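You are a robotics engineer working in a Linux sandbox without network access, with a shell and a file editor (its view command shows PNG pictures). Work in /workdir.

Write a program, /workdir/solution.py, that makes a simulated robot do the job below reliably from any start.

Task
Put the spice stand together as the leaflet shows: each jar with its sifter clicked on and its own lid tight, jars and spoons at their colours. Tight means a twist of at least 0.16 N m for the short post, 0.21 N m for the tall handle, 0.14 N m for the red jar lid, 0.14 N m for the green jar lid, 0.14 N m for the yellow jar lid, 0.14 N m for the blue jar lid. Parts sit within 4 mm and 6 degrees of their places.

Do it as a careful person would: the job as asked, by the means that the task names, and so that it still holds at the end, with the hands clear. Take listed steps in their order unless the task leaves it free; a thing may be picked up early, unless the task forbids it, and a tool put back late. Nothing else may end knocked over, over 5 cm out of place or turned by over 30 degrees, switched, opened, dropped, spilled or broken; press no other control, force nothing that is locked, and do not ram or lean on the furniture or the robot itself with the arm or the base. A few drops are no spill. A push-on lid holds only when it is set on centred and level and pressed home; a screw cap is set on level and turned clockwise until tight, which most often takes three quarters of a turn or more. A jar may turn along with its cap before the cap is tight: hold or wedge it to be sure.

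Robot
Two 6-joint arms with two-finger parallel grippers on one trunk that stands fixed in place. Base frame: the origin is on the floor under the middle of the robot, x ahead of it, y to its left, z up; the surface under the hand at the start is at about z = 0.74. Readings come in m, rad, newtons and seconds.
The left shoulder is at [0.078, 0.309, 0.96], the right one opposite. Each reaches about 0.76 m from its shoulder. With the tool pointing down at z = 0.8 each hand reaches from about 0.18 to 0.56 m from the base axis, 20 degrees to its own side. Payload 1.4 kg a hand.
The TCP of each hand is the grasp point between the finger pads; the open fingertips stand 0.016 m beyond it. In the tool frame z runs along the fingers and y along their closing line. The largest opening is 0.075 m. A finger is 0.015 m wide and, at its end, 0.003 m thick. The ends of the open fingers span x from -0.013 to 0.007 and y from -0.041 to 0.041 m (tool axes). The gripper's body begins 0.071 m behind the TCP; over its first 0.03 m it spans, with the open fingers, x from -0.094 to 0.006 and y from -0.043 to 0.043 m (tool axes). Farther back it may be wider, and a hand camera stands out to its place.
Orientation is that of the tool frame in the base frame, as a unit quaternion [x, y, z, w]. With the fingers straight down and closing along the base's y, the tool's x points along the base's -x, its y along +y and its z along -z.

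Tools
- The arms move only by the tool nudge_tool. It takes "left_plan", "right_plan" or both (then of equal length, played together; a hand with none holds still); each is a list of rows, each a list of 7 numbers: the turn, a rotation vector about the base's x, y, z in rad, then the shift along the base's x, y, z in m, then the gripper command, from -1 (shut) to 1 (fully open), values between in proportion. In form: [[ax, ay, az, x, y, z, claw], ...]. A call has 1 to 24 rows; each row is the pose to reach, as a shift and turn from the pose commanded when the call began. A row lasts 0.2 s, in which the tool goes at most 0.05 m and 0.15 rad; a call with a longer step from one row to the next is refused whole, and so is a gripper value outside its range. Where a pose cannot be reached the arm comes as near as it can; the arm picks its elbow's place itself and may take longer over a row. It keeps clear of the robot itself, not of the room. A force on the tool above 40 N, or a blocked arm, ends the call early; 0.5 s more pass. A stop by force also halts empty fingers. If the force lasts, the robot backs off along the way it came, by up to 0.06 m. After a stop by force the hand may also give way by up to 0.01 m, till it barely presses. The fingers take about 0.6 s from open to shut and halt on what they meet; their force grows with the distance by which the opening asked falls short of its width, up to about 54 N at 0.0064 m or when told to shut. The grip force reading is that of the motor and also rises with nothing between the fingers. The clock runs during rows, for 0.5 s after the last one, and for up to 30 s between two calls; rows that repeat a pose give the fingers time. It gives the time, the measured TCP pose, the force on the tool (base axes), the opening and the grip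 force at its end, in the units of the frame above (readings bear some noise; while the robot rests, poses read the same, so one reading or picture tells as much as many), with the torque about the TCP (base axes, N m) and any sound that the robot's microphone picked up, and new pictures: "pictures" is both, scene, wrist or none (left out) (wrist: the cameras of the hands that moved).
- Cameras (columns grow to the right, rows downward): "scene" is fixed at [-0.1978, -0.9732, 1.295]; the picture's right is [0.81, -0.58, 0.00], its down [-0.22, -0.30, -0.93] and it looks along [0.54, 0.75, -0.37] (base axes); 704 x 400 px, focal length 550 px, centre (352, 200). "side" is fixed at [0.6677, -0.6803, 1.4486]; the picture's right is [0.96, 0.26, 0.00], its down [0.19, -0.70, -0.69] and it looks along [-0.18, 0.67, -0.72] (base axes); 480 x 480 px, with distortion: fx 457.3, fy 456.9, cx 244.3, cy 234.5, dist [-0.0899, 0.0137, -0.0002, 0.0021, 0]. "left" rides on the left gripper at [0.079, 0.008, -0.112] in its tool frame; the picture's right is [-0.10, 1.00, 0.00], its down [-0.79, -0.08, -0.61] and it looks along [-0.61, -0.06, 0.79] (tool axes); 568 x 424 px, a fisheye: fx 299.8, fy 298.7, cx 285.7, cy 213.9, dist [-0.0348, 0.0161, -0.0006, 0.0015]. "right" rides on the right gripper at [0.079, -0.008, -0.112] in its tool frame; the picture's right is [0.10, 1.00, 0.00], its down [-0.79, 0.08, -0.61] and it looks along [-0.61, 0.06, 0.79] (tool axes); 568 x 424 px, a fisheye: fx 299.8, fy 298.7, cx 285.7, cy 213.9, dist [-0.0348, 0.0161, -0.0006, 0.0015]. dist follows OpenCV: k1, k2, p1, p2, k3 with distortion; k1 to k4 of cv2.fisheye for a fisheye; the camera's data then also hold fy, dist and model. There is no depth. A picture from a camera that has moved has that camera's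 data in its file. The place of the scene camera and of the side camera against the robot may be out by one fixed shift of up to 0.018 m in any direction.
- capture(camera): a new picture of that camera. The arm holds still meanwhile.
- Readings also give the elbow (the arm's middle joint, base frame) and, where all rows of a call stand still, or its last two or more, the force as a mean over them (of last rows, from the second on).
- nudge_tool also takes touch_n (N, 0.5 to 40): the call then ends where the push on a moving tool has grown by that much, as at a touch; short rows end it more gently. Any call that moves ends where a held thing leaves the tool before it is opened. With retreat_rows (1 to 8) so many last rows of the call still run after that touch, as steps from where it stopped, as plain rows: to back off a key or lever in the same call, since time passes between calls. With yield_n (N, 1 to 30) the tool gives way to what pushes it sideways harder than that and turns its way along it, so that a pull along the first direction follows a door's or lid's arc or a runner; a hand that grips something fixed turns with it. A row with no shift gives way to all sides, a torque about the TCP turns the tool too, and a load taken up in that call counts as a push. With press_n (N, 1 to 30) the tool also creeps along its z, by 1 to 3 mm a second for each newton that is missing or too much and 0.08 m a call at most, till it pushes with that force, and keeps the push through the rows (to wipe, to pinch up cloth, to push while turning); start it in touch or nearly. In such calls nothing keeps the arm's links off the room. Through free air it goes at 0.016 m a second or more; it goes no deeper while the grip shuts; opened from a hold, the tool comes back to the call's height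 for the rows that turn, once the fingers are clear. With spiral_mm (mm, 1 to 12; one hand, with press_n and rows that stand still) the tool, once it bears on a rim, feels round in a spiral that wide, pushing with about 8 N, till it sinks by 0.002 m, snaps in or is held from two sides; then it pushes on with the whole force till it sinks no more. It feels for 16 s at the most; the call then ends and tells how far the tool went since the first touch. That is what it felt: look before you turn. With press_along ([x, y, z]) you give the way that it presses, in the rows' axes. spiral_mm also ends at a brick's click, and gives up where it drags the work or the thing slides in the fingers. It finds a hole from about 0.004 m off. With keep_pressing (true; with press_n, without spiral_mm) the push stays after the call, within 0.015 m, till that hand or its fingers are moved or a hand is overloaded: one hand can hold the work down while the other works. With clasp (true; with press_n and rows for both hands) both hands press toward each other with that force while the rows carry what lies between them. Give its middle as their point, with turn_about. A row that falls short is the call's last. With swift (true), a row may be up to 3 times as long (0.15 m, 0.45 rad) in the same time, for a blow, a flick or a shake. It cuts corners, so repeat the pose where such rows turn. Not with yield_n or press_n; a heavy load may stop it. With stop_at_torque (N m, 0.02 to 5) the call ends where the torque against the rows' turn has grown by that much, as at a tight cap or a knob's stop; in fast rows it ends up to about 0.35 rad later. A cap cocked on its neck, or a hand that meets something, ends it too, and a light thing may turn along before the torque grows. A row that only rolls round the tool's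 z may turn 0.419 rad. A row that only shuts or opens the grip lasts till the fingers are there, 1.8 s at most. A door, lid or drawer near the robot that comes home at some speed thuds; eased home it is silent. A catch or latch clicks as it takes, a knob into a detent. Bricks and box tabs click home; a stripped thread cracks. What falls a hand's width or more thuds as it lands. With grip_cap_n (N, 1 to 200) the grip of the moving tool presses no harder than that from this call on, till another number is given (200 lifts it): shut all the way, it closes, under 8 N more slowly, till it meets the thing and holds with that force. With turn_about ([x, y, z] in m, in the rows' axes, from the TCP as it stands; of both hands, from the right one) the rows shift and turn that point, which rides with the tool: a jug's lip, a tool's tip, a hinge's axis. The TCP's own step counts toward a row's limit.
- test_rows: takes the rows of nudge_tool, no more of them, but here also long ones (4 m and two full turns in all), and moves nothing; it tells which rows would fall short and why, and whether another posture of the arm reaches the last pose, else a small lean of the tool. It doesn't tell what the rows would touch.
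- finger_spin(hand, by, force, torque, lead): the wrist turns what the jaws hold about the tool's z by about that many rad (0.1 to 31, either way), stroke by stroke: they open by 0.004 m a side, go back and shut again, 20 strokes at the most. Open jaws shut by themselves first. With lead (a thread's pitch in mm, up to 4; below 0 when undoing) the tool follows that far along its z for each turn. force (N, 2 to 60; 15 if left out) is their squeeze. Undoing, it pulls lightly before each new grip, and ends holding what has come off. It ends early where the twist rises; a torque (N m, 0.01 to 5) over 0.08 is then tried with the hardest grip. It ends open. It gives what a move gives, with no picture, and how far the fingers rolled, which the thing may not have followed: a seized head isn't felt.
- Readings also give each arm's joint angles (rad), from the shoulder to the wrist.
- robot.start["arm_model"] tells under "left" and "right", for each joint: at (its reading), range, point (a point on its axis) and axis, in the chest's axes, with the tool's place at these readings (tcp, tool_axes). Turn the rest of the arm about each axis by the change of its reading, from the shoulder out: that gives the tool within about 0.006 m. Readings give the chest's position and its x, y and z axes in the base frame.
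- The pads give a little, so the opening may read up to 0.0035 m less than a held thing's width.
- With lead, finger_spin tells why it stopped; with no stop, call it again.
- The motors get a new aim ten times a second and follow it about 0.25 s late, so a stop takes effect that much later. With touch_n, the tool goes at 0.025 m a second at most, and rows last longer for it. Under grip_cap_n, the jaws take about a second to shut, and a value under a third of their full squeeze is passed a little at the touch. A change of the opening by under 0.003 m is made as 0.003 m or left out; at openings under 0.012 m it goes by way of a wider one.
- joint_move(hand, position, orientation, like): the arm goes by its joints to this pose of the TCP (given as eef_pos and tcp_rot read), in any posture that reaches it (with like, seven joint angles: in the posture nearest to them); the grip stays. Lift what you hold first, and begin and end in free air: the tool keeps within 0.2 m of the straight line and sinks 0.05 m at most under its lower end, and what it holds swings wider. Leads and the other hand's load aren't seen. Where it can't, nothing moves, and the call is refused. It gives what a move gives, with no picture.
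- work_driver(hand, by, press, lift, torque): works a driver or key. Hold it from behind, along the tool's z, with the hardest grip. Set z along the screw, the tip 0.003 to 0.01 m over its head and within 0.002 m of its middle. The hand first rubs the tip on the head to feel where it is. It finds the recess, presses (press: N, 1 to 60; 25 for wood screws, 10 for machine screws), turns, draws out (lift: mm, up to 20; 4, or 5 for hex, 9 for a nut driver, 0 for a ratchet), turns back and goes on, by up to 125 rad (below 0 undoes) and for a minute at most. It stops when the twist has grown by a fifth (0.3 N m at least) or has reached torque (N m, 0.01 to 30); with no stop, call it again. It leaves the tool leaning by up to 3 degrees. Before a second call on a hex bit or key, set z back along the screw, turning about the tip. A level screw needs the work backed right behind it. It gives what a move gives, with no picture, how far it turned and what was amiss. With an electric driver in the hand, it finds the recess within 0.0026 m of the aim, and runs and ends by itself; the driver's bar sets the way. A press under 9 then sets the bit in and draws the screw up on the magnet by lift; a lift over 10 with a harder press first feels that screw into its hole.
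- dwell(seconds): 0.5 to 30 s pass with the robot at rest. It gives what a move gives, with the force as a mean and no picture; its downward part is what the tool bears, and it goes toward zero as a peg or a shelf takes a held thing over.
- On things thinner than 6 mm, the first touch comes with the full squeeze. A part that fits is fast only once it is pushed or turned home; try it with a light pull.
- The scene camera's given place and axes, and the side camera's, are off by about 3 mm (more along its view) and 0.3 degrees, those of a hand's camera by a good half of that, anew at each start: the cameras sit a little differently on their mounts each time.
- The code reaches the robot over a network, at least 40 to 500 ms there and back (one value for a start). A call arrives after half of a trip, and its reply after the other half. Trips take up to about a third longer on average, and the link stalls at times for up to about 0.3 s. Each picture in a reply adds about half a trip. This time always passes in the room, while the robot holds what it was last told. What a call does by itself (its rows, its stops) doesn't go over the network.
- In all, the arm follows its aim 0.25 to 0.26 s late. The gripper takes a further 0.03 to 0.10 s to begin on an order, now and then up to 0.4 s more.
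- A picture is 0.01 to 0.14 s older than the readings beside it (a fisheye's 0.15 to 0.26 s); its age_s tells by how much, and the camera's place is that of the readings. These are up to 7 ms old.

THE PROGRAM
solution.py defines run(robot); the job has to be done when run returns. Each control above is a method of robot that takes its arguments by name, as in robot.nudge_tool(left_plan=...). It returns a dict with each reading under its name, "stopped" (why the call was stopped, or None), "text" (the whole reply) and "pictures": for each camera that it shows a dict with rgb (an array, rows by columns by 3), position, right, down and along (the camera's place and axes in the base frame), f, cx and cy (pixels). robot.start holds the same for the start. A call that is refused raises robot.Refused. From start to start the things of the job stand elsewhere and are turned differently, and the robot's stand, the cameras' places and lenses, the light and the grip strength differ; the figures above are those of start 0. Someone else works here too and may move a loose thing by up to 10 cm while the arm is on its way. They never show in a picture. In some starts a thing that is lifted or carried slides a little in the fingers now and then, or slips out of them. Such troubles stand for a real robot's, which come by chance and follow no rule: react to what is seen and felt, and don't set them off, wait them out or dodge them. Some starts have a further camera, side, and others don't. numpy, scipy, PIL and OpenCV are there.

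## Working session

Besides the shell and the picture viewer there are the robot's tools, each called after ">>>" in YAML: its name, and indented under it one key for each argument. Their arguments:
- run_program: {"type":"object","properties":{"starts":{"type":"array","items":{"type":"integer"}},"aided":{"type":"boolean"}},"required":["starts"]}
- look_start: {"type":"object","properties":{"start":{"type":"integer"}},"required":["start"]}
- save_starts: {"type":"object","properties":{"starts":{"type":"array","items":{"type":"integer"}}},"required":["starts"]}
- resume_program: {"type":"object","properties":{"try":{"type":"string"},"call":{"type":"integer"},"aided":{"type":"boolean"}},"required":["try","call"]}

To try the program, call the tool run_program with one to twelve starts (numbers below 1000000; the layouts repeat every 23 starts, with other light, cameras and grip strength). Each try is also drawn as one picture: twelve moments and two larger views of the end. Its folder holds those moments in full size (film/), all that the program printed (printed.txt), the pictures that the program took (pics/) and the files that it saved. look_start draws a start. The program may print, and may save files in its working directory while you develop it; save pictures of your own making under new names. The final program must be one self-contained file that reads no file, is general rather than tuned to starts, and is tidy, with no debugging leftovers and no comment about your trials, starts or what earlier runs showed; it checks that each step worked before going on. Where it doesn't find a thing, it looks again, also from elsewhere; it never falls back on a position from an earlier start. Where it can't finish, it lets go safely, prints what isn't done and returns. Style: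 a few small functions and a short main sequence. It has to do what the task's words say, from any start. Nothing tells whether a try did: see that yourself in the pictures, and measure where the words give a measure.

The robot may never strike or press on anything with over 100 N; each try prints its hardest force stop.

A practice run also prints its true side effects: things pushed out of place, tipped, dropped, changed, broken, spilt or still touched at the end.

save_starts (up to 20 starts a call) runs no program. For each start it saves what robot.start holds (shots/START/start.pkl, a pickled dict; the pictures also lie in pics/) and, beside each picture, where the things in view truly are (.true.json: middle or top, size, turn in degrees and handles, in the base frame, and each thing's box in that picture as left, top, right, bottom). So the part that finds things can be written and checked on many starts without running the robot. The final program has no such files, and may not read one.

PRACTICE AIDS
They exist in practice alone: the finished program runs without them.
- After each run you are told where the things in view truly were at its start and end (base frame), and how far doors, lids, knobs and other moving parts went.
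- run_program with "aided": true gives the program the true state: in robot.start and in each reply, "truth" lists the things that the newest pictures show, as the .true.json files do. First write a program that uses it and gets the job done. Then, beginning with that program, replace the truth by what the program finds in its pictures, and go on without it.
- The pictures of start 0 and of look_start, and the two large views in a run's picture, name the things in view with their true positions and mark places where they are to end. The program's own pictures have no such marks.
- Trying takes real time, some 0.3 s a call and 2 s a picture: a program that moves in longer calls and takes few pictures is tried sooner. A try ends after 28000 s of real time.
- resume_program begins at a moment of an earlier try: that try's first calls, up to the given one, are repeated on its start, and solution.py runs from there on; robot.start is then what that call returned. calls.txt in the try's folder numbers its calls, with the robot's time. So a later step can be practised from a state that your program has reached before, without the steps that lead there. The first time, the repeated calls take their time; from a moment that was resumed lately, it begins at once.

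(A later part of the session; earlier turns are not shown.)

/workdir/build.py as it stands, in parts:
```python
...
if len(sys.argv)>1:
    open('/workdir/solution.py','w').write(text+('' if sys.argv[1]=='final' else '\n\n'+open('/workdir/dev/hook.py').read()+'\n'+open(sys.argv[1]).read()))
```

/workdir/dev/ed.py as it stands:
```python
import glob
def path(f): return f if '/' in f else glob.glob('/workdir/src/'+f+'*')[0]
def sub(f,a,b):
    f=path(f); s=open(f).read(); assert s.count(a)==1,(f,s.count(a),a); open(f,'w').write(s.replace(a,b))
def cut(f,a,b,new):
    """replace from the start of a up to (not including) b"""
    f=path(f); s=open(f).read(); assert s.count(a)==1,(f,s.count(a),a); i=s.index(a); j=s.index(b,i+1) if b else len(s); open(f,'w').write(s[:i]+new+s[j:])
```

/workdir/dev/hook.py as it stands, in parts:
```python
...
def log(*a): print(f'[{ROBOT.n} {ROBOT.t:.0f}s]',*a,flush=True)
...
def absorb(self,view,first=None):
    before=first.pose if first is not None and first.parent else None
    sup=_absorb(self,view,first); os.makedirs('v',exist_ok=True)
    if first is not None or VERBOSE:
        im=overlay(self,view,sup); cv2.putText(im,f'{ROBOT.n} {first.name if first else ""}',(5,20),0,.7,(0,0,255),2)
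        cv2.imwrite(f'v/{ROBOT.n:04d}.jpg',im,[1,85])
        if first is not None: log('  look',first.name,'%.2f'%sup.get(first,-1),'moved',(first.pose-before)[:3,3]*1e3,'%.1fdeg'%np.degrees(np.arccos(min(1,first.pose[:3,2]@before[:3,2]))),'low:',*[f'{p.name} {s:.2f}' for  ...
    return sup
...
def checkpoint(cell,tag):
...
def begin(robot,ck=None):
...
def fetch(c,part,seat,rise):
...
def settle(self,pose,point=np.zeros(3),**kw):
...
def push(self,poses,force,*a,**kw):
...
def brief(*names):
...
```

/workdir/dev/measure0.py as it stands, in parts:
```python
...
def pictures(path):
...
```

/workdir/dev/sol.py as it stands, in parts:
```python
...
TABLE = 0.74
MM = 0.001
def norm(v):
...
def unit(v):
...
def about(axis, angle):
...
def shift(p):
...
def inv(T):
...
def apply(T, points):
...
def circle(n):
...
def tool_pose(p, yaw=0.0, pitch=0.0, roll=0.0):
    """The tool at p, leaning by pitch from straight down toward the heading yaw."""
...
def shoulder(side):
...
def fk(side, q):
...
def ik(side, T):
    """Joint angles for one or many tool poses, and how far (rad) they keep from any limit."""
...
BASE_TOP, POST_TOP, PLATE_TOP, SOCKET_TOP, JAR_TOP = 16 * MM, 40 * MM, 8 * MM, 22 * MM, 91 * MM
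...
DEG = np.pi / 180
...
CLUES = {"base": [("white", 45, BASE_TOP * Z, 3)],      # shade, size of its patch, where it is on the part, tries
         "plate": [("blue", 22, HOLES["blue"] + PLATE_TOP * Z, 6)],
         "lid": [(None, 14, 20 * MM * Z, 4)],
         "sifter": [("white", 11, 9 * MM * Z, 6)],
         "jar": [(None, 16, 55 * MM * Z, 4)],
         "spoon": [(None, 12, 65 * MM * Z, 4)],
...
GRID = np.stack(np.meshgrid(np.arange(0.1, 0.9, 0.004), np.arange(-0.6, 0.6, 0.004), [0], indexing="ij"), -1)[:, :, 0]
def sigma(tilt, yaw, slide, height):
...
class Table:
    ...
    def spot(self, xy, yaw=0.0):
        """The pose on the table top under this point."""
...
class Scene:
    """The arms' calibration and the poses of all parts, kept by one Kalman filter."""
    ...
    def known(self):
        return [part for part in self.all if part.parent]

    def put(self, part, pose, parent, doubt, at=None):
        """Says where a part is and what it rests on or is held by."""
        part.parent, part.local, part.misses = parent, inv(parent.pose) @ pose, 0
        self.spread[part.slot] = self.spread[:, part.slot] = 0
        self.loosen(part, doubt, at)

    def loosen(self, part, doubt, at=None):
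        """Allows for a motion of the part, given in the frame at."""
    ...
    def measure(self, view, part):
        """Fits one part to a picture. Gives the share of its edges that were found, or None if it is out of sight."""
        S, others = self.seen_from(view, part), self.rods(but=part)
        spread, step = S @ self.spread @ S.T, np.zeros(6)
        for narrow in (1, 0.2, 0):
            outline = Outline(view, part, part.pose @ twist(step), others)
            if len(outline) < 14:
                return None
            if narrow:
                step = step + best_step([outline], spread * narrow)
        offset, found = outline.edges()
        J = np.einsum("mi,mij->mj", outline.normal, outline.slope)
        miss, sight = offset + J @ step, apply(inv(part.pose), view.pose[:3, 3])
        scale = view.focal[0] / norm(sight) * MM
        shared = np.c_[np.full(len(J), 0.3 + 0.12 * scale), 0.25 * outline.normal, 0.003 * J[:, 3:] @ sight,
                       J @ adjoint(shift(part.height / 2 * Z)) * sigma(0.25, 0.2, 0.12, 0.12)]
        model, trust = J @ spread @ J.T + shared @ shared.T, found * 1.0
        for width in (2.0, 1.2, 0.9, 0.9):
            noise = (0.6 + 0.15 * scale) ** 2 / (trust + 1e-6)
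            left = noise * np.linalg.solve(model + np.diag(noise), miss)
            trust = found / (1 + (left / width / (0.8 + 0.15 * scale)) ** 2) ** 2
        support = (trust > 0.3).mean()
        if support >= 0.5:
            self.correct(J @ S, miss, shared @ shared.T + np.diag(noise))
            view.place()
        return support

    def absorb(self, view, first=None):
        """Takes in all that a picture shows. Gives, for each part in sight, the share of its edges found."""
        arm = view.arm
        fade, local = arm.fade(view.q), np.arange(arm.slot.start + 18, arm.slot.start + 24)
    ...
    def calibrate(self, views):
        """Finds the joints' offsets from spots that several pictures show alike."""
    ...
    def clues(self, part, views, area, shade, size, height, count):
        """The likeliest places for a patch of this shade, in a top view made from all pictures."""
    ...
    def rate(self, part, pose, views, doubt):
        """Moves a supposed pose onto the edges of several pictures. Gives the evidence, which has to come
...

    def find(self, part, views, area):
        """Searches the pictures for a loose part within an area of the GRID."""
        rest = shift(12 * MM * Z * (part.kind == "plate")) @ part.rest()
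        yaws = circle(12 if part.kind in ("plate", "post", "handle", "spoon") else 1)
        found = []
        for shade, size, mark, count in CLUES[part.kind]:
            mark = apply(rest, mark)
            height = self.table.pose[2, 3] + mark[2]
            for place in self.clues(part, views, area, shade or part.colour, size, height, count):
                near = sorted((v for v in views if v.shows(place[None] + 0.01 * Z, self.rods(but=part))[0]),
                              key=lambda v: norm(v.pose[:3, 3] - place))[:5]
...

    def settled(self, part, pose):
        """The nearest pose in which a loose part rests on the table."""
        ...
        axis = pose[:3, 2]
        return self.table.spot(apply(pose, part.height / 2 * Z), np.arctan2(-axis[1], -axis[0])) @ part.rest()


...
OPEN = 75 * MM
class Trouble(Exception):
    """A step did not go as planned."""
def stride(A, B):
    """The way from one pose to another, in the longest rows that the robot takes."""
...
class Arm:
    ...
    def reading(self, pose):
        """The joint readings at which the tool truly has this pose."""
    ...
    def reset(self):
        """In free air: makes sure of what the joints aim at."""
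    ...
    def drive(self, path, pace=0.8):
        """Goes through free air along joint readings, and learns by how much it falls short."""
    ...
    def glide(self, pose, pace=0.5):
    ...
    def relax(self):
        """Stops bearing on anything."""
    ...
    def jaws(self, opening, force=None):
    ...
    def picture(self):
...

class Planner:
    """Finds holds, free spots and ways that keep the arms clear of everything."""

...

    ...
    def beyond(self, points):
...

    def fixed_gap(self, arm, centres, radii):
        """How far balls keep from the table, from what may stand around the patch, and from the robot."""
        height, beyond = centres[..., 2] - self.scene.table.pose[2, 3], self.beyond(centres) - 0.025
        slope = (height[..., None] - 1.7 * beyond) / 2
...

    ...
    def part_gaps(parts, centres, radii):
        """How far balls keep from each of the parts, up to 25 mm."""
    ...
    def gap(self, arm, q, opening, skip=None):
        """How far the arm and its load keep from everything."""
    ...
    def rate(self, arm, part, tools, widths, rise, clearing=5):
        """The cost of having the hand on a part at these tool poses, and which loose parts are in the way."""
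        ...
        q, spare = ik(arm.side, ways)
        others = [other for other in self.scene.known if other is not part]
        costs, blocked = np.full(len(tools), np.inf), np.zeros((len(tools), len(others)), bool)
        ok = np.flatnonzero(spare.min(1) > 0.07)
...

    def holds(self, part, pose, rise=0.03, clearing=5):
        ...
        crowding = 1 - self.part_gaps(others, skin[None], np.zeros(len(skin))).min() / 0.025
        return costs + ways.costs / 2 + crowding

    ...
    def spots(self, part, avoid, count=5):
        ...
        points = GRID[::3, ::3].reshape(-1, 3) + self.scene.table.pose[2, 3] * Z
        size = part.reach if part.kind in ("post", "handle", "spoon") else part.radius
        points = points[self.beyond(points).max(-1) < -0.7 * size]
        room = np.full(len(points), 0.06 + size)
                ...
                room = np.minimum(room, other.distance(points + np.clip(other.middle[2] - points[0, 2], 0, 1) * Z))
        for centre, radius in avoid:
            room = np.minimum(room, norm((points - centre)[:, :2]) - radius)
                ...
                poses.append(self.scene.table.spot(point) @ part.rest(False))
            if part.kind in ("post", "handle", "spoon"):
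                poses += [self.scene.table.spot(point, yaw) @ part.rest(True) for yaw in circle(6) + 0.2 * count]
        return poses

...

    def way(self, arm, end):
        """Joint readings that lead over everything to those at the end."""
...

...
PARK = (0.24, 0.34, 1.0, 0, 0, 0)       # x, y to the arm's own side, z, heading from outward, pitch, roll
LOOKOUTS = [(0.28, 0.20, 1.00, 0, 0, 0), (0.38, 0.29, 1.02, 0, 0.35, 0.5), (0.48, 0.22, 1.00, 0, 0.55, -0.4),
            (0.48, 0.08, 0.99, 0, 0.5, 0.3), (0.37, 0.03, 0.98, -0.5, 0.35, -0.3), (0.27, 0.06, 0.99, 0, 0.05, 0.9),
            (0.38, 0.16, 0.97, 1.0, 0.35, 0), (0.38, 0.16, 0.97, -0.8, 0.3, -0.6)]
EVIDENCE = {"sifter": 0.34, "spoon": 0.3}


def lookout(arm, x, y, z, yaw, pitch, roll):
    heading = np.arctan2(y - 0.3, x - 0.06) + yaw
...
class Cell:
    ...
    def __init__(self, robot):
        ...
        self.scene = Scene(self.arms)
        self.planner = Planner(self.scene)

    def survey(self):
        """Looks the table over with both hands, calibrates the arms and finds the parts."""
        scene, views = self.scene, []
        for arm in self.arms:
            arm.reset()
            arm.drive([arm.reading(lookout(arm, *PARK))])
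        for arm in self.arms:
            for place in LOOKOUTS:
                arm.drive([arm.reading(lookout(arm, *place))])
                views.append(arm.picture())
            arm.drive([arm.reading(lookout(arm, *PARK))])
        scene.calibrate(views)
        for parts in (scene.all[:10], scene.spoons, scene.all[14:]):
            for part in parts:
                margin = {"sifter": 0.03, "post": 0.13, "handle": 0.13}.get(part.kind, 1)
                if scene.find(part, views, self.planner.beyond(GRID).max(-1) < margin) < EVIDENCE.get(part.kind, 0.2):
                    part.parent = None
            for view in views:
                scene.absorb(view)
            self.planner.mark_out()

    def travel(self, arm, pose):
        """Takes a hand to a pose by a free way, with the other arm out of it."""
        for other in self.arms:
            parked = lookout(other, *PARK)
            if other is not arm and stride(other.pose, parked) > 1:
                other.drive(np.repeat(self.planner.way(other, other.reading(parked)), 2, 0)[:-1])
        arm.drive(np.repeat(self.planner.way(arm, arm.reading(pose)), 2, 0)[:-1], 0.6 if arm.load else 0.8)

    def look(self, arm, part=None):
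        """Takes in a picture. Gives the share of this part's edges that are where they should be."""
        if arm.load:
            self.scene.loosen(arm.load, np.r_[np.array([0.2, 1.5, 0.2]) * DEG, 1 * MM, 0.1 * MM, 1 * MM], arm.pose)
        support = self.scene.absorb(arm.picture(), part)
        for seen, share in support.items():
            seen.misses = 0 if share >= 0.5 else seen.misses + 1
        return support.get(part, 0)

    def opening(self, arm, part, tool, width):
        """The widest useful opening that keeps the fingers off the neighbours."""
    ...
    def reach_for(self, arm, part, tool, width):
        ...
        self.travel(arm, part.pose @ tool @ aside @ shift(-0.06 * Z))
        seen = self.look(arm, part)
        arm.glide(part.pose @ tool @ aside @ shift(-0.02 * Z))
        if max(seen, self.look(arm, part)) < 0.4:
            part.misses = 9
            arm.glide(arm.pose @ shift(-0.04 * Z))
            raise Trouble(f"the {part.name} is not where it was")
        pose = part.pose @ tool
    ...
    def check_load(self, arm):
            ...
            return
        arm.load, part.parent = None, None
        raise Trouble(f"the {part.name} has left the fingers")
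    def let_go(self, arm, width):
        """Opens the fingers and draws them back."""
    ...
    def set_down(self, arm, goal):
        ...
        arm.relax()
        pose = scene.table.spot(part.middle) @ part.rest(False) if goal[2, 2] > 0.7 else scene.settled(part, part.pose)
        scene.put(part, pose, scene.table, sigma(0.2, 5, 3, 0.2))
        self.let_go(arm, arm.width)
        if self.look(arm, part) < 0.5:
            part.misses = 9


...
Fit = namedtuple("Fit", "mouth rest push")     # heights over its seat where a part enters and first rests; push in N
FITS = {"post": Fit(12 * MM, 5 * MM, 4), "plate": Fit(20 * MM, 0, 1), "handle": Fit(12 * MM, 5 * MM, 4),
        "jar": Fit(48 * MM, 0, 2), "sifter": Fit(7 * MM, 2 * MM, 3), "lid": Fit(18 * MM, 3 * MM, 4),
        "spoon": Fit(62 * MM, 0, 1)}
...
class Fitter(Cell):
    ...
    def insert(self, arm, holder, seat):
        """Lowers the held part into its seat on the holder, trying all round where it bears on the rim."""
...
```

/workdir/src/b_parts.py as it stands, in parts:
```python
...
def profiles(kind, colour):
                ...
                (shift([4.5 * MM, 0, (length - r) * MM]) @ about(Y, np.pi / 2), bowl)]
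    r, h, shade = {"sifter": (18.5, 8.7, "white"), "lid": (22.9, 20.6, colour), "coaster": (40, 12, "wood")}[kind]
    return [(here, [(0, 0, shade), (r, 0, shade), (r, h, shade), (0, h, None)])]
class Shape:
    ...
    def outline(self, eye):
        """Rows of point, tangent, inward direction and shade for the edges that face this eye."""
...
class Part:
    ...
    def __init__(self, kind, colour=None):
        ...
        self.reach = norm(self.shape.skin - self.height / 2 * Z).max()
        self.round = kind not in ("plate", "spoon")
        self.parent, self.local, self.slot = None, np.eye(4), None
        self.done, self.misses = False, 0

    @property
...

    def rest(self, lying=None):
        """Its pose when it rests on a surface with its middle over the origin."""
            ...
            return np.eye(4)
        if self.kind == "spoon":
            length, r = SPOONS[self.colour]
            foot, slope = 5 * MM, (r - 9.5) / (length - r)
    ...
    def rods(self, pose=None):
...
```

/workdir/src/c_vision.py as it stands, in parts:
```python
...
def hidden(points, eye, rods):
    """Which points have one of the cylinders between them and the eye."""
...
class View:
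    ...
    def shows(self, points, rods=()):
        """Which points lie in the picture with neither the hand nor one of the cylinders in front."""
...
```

View /workdir/pics/a.jpg

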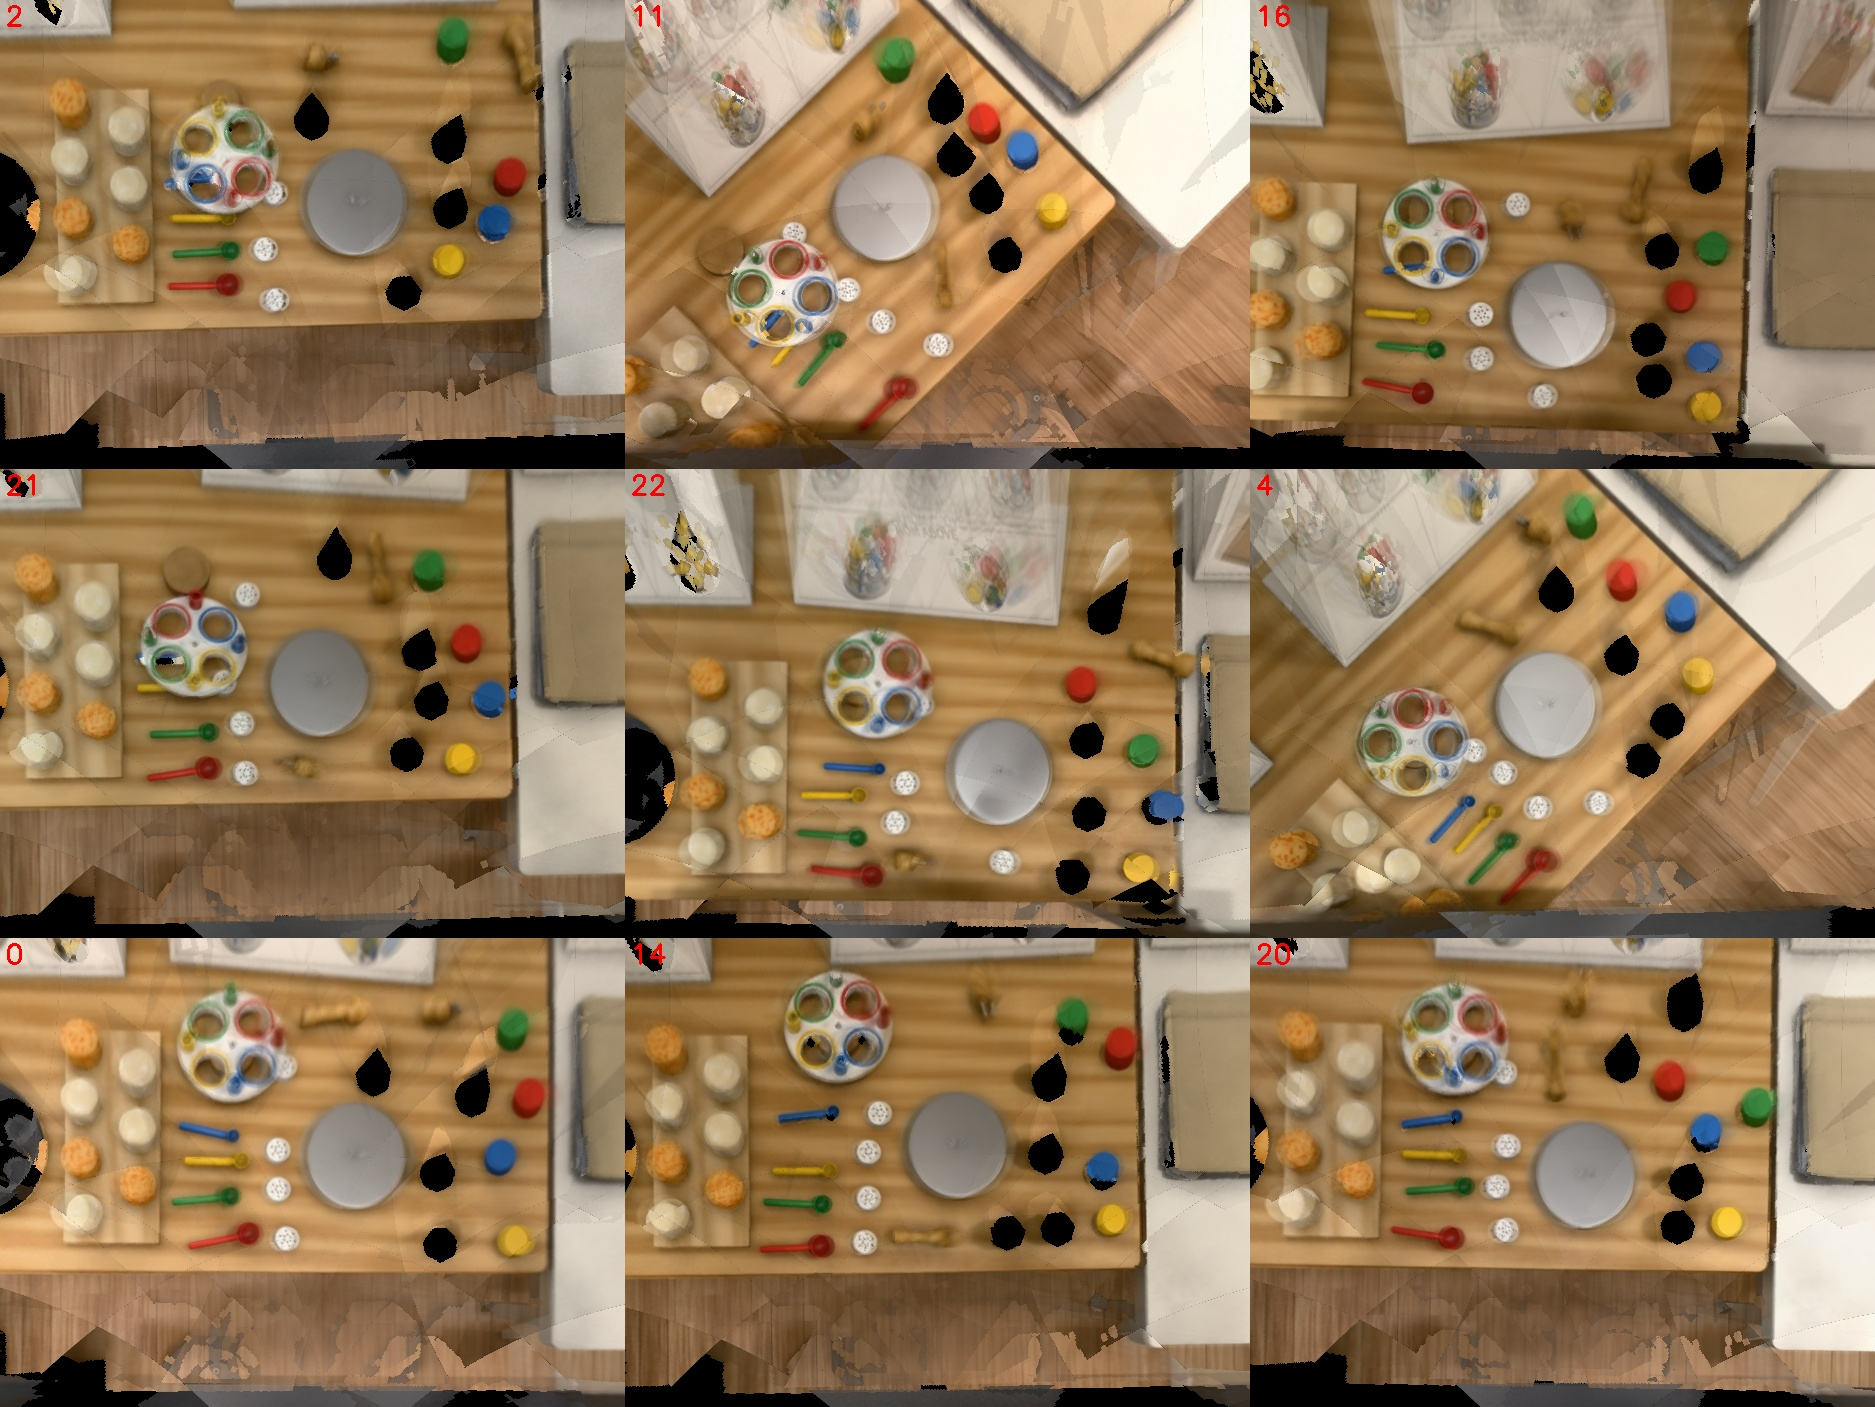

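```bash
cd /workdir && python3 - <<'E' && python3 build.py && echo ok
import sys; sys.path.insert(0,'dev')
from ed import *
sub('b_','''        self.done, self.misses = False, 0
''','''        self.lost, self.done = True, False

    @property
    def found(self):
        return not self.lost and getattr(self.parent, "found", True)
''')
sub('b_','''    r, h, shade = {"sifter": (18.5, 8.7, "white"), "lid": (22.9, 20.6, colour), "coaster": (40, 12, "wood")}[kind]''','''    r, h, shade = (18.5, 8.7, "white") if kind == "sifter" else (22.9, 20.6, colour)''')
sub('d_','if part.parent]','if part.found]')
sub('d_','part.parent, part.local, part.misses = parent, inv(parent.pose) @ pose, 0','part.parent, part.local, part.lost = parent, inv(parent.pose) @ pose, False')
sub('d_','''        """Fits one part to a picture. Gives the share of its edges that were found, or None if it is out of sight."""''','''        """Fits one part to a picture. Gives the share of its edges that were found, or None if that tells nothing."""''')
sub('d_','''            view.place()
        return support

    def absorb''','''            view.place()
        elif outline.share < 0.4 or norm(sight) > 0.33:
            return None
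        return support

    def absorb''')
cut('d_','''    def find(self''','''    def settled''','''    def find(self, part, views, area, lying):
        """Searches the pictures for a loose part within an area of the GRID. Gives the evidence for it."""
        rest = shift(12 * MM * Z * (part.kind == "plate")) @ part.rest(lying)
        yaws = circle(12 if lying or not part.round else 1)
        found = []
        for shade, size, mark, count in CLUES[part.kind]:
            mark = apply(rest, mark)
            height = self.table.pose[2, 3] + mark[2]
            for place in self.clues(part, views, area, shade or part.colour, size, height, count):
                near = sorted((v for v in views if v.shows(place[None] + 0.01 * Z, self.rods(but=part))[0]),
                              key=lambda v: norm(v.pose[:3, 3] - place))[:5]
                slide = 18 if part.kind in ("spoon", "handle") else min(size, 13)
                for yaw in yaws:
                    pose = self.table.spot(place, yaw) @ shift(mark * [-1, -1, 0]) @ rest
                    found.append((*self.rate(part, pose, near[:3], sigma(0, 10, slide, 0)), near))
        for doubt, keep in ((sigma(0, 6, 6, 0), 16), (sigma(0, 3, 2, 0), 8), (sigma(0, 1, 1, 0), 3)):
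            doubt = doubt + sigma(3, 0, 0, 2) * (part.kind == "plate")
            found = sorted(found, key=lambda f: -f[0])[:keep]
            found = [(*self.rate(part, self.settled(part, pose), near, doubt), near) for _, pose, near in found]
        evidence, pose, _ = max(found, key=lambda f: f[0])
        return evidence, self.settled(part, pose)

''')
sub('d_','''np.arctan2(-axis[1], -axis[0])) @ part.rest()''','''np.arctan2(-axis[1], -axis[0])) @ part.rest(axis[2] < 0.7)''')
sub('d_','''        return self.table.spot(apply(pose, part.height / 2 * Z), np.arctan2(-axis[1], -axis[0])) @ part.rest(axis[2] < 0.7)''','''        spot = self.table.spot(apply(pose, part.height / 2 * Z), np.arctan2(-axis[1], -axis[0]))
        return spot @ part.rest(axis[2] < 0.7)''')
cut('b_','''    def rest(self''','''        if self.kind == "spoon":
            length''','''    def rest(self, lying):
        """Its pose when it rests on a surface with its middle over the origin."""
        if not lying:
            return np.eye(4)
''')
sub('b_','''        self.round = kind not in ("plate", "spoon")
''','''        self.round, self.long = kind not in ("plate", "spoon"), kind in ("post", "handle", "spoon")
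''')
cut('f_','''class Planner:''','''    def fixed_gap''','''def patch(parts):
    """The borders of the piece of table on which these parts lie."""
    points = np.vstack([apply(part.pose, part.shape.skin) for part in parts])[:, :2].astype(np.float32)
    return ConvexHull(cv2.approxPolyDP(cv2.convexHull(points), 0.004, True)[:, 0]).equations


def outside(borders, points):
    return points[..., :2] @ borders[:, :2].T + borders[:, 2]


class Planner:
    """Finds holds, free spots and ways that keep the arms clear of everything. Only the patch of table
    within the hull is known to be free."""

    def __init__(self, scene):
        self.scene, self.hull, self.taboo = scene, np.array([[0, 0, -1.0]]), []
        self.random, self.whim = np.random.default_rng(0), 0

''')
sub('f_','self.beyond(centres) - 0.025','outside(self.hull, centres) - 0.025')
sub('f_','self.beyond(points).max(-1)','outside(self.hull, points).max(-1)')
sub('f_','part.reach if part.kind in ("post", "handle", "spoon") else','part.reach if part.long else')
sub('f_','''            if part.kind in ("post", "handle", "spoon"):
                poses''','''            if part.long:
                poses''')
sub('f_','for centre, radius in avoid:','for centre, radius in [*avoid, *self.taboo]:')
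sub('f_','return costs + ways.costs / 2 + crowding','return costs + ways.costs / 2 + crowding + self.whim * self.random.random((2, len(ways.costs), 1))')
sub('f_','''    def way(self''','''    def vantages(self, part, count):
        """Arms and tool poses that show a part closely, each from another side."""
        yaw, pitch, roll, back = (a.ravel() for a in np.meshgrid(
            [-0.6, 0, 0.6], [0, 0.35, 0.7, 1.0], [-1.6, -0.8, 0, 0.8, 1.6], [0.09, 0.13, 0.19]))
        options = []
        for arm in self.scene.arms:
            heading = np.arctan2(*(part.middle - shoulder(arm.side))[1::-1])
            tools = tool_pose(part.middle, heading + yaw, pitch, roll) @ shift(np.outer(-back, Z))
            q, spare = ik(arm.side, tools)
            q = q[spare > 0.12]
            for tool in fk(arm.side, q[self.gap(arm, q, OPEN) > 0.02]):
                eye = apply(tool, np.array([0.079, 0, -0.112]))
                covered = hidden(apply(part.pose, part.shape.skin), eye, self.scene.rods(but=part)).mean()
                options.append([norm(eye - part.middle) / 0.08 + 6 * covered, unit(eye - part.middle), arm, tool])
        chosen = []
        while options and len(chosen) < count:
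            _, sight, *place = min(options, key=lambda option: option[0])
            chosen.append(place)
            for option in options:
                option[0] += 4 * max(option[1] @ sight, 0) ** 2
        return chosen

    def way(self''')
cut('g_','''EVIDENCE =''','''def lookout''','''EVIDENCE = {"sifter": 0.5, "post": 0.2, "handle": 0.2}
CRUISE = TABLE + JAR_TOP + 0.04


''')
cut('g_','''        self.planner = Planner(self.scene)''','''    def opening''','''        self.planner = Planner(self.scene)
        self.core, self.tours = self.planner.hull, 0

    def tour(self):
        """Pictures of the table from both hands, each time from somewhat different places."""
        views = []
        for arm in self.arms:
            for place in LOOKOUTS:
                whim = self.planner.random.uniform(-1, 1, 6) * [0.03, 0.03, 0.01, 0.2, 0.05, 0.3] * (self.tours > 0)
                self.travel(arm, lookout(arm, *(place + whim)))
                views.append(arm.picture())
        self.tours += 1
        return views

    def survey(self):
        """Looks the table over, calibrates the arms and finds the parts."""
        scene, planner = self.scene, self.planner
        for arm in self.arms:
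            arm.reset()
        views = self.tour()
        scene.calibrate(views)
        for parts in (scene.all[:10], scene.all[10:18], scene.all[18:]):
            for part in parts:
                self.find(part, views)
            for view in views:
                scene.absorb(view)
            if not scene.known:
                raise Trouble("no part is in sight")
            planner.hull = patch(scene.known)
            self.core = patch([part for part in scene.known if part.round])
        if scene.plate.found:
            planner.taboo.append((scene.plate.middle, 0.12))

    def search(self):
        """Looks the table over again for parts that are missing or have moved."""
        views, shares = self.tour(), {}
        for view in views:
            for part, share in self.scene.absorb(view).items():
                shares[part] = max(share, shares.get(part, 0))
        for part in self.scene.known:
            part.lost = shares.get(part, 1) < 0.5 and not part.done
        for part in self.scene.all:
            if part.lost:
                self.find(part, views)

    def find(self, part, views):
        """Finds a part in the pictures. A wooden one, which is hard to tell from the table, gets a closer look."""
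        scene, wooden = self.scene, part.kind in ("post", "handle")
        area = outside(self.core if wooden else self.planner.hull, GRID).max(-1) < 0.13
        attitudes = (True, False) if wooden and part.parent else (part.long,)
        views, before = list(views), np.zeros(3)
        for _ in range(4):
            evidence, pose = max((scene.find(part, views, area, lying) for lying in attitudes), key=lambda f: f[0])
            scene.put(part, pose, scene.table, sigma(4, 3, 3, 3) if part.kind == "plate" else sigma(0.2, 4, 3, 0.2))
            if not wooden or norm(part.middle - before) < 0.02:
                break
            before = part.middle
            for arm, tool in self.planner.vantages(part, 3):
                self.travel(arm, tool)
                views.append(arm.picture())
        part.lost = evidence < EVIDENCE.get(part.kind, 0.27)

    def travel(self, arm, pose):
        """Takes a hand to a pose by a free way, with the other arm out of it."""
        for other in self.arms:
            parked = lookout(other, *PARK)
            if other is not arm and stride(other.pose, parked) > 1:
                other.drive(np.repeat(self.planner.way(other, other.reading(parked)), 2, 0)[:-1])
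        arm.drive(np.repeat(self.planner.way(arm, arm.reading(pose)), 2, 0)[:-1], 0.6 if arm.load else 0.8)

    def look(self, arm, part):
        """Takes in a picture. Gives the share of this part's edges that are where they should be."""
        if arm.load:
            self.scene.loosen(arm.load, np.r_[np.array([0.2, 1.5, 0.2]) * DEG, 1 * MM, 0.1 * MM, 1 * MM], arm.pose)
        support = self.scene.absorb(arm.picture(), part)
        self.stale |= any(share < 0.25 and seen.parent is self.scene.table for seen, share in support.items())
        return support.get(part, 0)

''')
sub('g_','self.core, self.tours = self.planner.hull, 0','self.core, self.tours, self.stale = self.planner.hull, 0, False')
sub('g_','''        for part in self.scene.known:
            part.lost =''','''        self.stale = False
        for part in self.scene.known:
            part.lost =''')
sub('g_','''        if max(seen, self.look(arm, part)) < 0.4:
            part.misses = 9
            arm.glide(arm.pose @ shift(-0.04 * Z))
''','''        if max(seen, self.look(arm, part)) < 0.45:
            self.stale = True
''')
sub('g_','''        seen = self.look(arm, part)
''','''        seen = self.look(arm, part)
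        if self.stale:
            raise Trouble("something has been moved")
''')
sub('g_','''            part.misses = 9
            self.let_go(arm, width)
''','''            self.stale = True
''')
sub('g_','arm.load, part.parent = None, None','arm.load, part.lost, self.stale = None, True, True')
sub('g_','''        pose = scene.table.spot(part.middle) @ part.rest(False) if goal[2, 2] > 0.7 else scene.settled(part, part.pose)
        scene.put(part, pose, scene.table,''','''        scene.put(part, scene.settled(part, part.pose), scene.table,''')
sub('g_','''        if self.look(arm, part) < 0.5:
            part.misses = 9
''','''        self.stale |= self.look(arm, part) < 0.45
''')
sub('f_','''(self.part_gaps(parts, centres, radii).min(-1, initial=1))''' if 0 else '''        others = [other for other in self.scene.known if other is not part]
        skin =''','''        others = [other for other in self.scene.known if other is not part]
        skin =''')
sub('dev/hook.py','first is not None and first.parent','first is not None and first.found')
E
cat >> dev/hook.py <<'E'
_find=Scene.find
def find(self,part,views,area,lying):
    e,pose=_find(self,part,views,area,lying); m=apply(pose,part.height/2*Z)
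    if part.kind in('post','handle') or part.parent or e<.35: log('  find',part.name,'%.2f'%e,m[:2].round(3).tolist(),'axis %.0f'%np.degrees(np.arctan2(pose[1,2],pose[0,2])) if lying else 'up',len(views))
    return e,pose
Scene.find=find
E
cat > solution.py <<'E'
import sys; sys.path.insert(0,'/workdir/dev')
from hook import *
import hook
def get(c,part,seat,rise):
    for k in range(3):
        try:
            if c.stale or part.lost: c.search()
            return fetch(c,part,seat,rise)
        except Trouble as e: log('TROUBLE',e); c.stale=True
def run(robot):
    c=begin(robot); sc=c.scene; c.survey(); checkpoint(c,'survey'); sc.base.done=True
    jar=sc.jars[0]; seat=shift([0,0,BASE_TOP]); seat=inv(sc.base.pose)@shift(sc.base.pose[:3,3]+[0,-.05,BASE_TOP])
    arm=get(c,jar,lambda:sc.base.pose@seat,.03); FITS['jar']=Fit(.008,0,2)
    log(c.insert(arm,sc.base,seat),brief('sage')); jar.done=True
    s=sc.sifters[0]; seat=shift(.085*Z)
    arm=get(c,s,lambda:jar.pose@seat,.025)
    log(c.insert(arm,jar,seat),s.local[:3,3]*1e3,brief('sifter'))
    checkpoint(c,'sifter')
    arm.jaws(0,60); top=lambda h:jar.pose@shift((h-.016*-1)*Z)@about(Z,0)
    h=np.arctan2(*(jar.middle-shoulder(arm.side))[1::-1]); T=lambda z:tool_pose(apply(jar.pose,(z+.016)*Z),h,0)
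    c.travel(arm,T(.11)); arm.settle(T(.1))
    for F in (2,8,14,20,26,32):
        arm.push([T(.095)],-F*Z)
    arm.relax(); arm.glide(T(.15)); arm.jaws(OPEN); c.look(arm,s); log(s.local[:3,3]*1e3,brief('sifter','sage'))
    checkpoint(c,'clicked')
E
```

```text
ok
```

>>> run_program:
  starts: [22]
  aided: true

```text
start 22: the program ran to its end; ended at 241 s after 110 calls; force stops 0; side effects: none; picture: runs/023_start22/film.png
truly, at the start (base frame, m): spice stand base middle [0.375, -0.095, 0.754], turned -93.0 degrees; holder plate middle [0.507, 0.104, 0.763], turned -90.0 degrees; paprika spice jar middle [0.212, -0.213, 0.785], turned -95.0 degrees; red measuring spoon middle [0.217, 0.148, 0.746], turned 176.0 degrees; sage spice jar middle [0.311, -0.237, 0.785], turned 127.0 degrees; green measuring spoon middle [0.274, 0.172, 0.746], turned 176.0 degrees; mustard spice jar middle [0.427, -0.233, 0.785], turned -91.0 degrees; yellow measuring spoon middle [0.338, 0.17, 0.745], turned 180.0 degrees; allspice spice jar middle [0.627, -0.26, 0.785], turned 142.0 degrees; blue measuring spoon middle [0.381, 0.137, 0.745], turned 177.0 degrees; short post middle [0.236, 0.044, 0.753], turned -91.0 degrees; tall handle middle [0.551, -0.352, 0.753], turned -21.0 degrees; white sifter middle [0.236, -0.101, 0.744], turned -105.0 degrees; red jar lid middle [0.511, -0.224, 0.75], turned 113.0 degrees; white sifter middle [0.297, 0.07, 0.744], turned 21.0 degrees; green jar lid middle [0.408, -0.321, 0.75], turned 84.0 degrees
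truly, at the end (base frame, m): spice stand base middle [0.375, -0.095, 0.754], turned -93.0 degrees; holder plate middle [0.507, 0.104, 0.763], turned -90.0 degrees; paprika spice jar middle [0.212, -0.213, 0.785], turned -95.0 degrees; red measuring spoon middle [0.217, 0.148, 0.746], turned 176.0 degrees; sage spice jar middle [0.374, -0.145, 0.801], turned -128.0 degrees; green measuring spoon middle [0.274, 0.172, 0.746], turned 176.0 degrees; mustard spice jar middle [0.427, -0.233, 0.785], turned -91.0 degrees; yellow measuring spoon middle [0.338, 0.17, 0.745], turned 180.0 degrees; allspice spice jar middle [0.627, -0.26, 0.785], turned 142.0 degrees; blue measuring spoon middle [0.381, 0.137, 0.745], turned 177.0 degrees; short post middle [0.236, 0.044, 0.753], turned -91.0 degrees; tall handle middle [0.551, -0.352, 0.753], turned -21.0 degrees; white sifter middle [0.236, -0.101, 0.744], turned -105.0 degrees; red jar lid middle [0.511, -0.224, 0.75], turned 113.0 degrees; white sifter middle [0.297, 0.07, 0.744], turned 21.0 degrees; green jar lid middle [0.408, -0.321, 0.75], turned 84.0 degrees
   push [-0. -0. -2.] off [-1.  -0.2  1.9] rot [ 0.1 -0.   0. ] F [-0.6, -0.8, 4.6] M [-0.06, 0.04, 0.02]
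[72 177s]   look green jar 0.83 moved [-1.4 -0.   1.8] 0.4deg low:
[72 177s] 0.8275862068965517 sage spice jar [0.374, -0.145] z[0.756, 0.847] yaw -128.0 tilt 0;
[72 177s] r sifter h5 tilt-0 pitch0 incl0 -> up [0.36, -0.15]
[74 182s]   look sifter 0.93 moved [-0.1 -0.1  0.1] 0.0deg low:
[76 185s]   look sifter 1.00 moved [-0.1  0.  -0.1] 0.0deg low:
[77 186s]   settle 1 [-0.4 -0.1 -0.6] bias [-0.5 -1.1  2.9 -3.6  2.4  1. ] spare 0.35
[80 191s]   look sifter 1.00 moved [-0.3  0.1 -0.5] 0.3deg low:
[82 197s]   look sifter 0.63 moved [ 0.8 -0.6  0.5] 1.5deg low:
[84 199s]   look sifter 0.89 moved [-0.5  0.9  0.2] 1.0deg low:
[86 202s]   settle 2 [-0.1 -0.8 -0.2] bias [ 1.2 -2.8 -2.8 -0.   1.8  1.1] spare 0.59
[87 204s]   push [-0. -0. -2.] off [-0.6 -1.  -0.5] rot [-0.1  0.3 -0.1] F [0.3, -0.6, 3.6] M [-0.1, 0.06, 0.01]
[88 206s]   push [-0. -0. -3.] off [-0.5 -1.  -0.2] rot [-0.1  0.3 -0.1] F [2.5, 0.0, 1.5] M [0.02, 0.02, 0.03]
[92 212s]   look sifter 1.00 moved [-0.2  0.  -0.5] 0.1deg low:
[92 212s] 1.0 [-0.2  0.  86.5] white sifter [0.236, -0.101] z[0.74, 0.749] yaw -105.0 tilt 0; white sifter [0.297, 0.07] z[0.74, 0.749] yaw 21.0 tilt 0;
[92 212s] CHECKPOINT sifter real 213 cpu 24 pics 53 moves 137
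[100 226s]   settle 6 [1.3 0.8 0.4] bias [ 1.1 -2.8 -0.3  0.5  1.8 -0.9] spare 0.52
[101 228s]   push [-0. -0. -2.] off [ 0.5  0.4 -0.7] rot [ 0.1 -0.2  0.1] F [-1.6, -0.7, 2.5] M [0.02, 0.02, -0.03]
[102 229s]   push [-0. -0. -8.] off [ 0.7  0.6 -1.3] rot [ 0.1 -0.3 -0.1] F [-4.9, -1.2, 6.5] M [0.03, 0.03, 0.04]
[103 230s]   push [ -0.  -0. -14.] off [ 0.8  0.6 -1.8] rot [ 0.1 -0.2  0. ] F [-1.9, -1.0, 10.4] M [-0.05, 0.12, 0.01]
[104 231s]   push [ -0.  -0. -20.] off [ 0.8  0.8 -2.4] rot [ 0.1 -0.2  0. ] F [-2.0, -0.3, 13.4] M [-0.07, 0.12, -0.02]
[105 233s]   push [ -0.  -0. -26.] off [ 0.6  0.4 -3.8] rot [ 0.  -0.1 -0. ] F [-2.2, -1.5, 19.4] M [-0.11, 0.2, -0.02]
[106 234s]   robot:  heard: snap
[106 234s]   push [ -0.  -0. -32.] off [ 0.7  1.  -5.2] rot [ 0.2 -0.  -0. ] F [-3.1, 0.2, 24.5] M [-0.19, 0.18, -0.01]
[110 240s]   look sifter 1.00 moved [-0.1 -0.3 -0.8] 0.2deg low:
[110 240s] [-0.2 -0.2 85.7] white sifter [0.236, -0.101] z[0.74, 0.749] yaw -105.0 tilt 0; white sifter [0.297, 0.07] z[0.74, 0.749] yaw 21.0 tilt 0; sage spice jar [0.374, -0.145] z[0.756, 0.847] yaw -128.0 tilt 0;
[110 240s] CHECKPOINT clicked real 240 cpu 24 pics 54 moves 162
```

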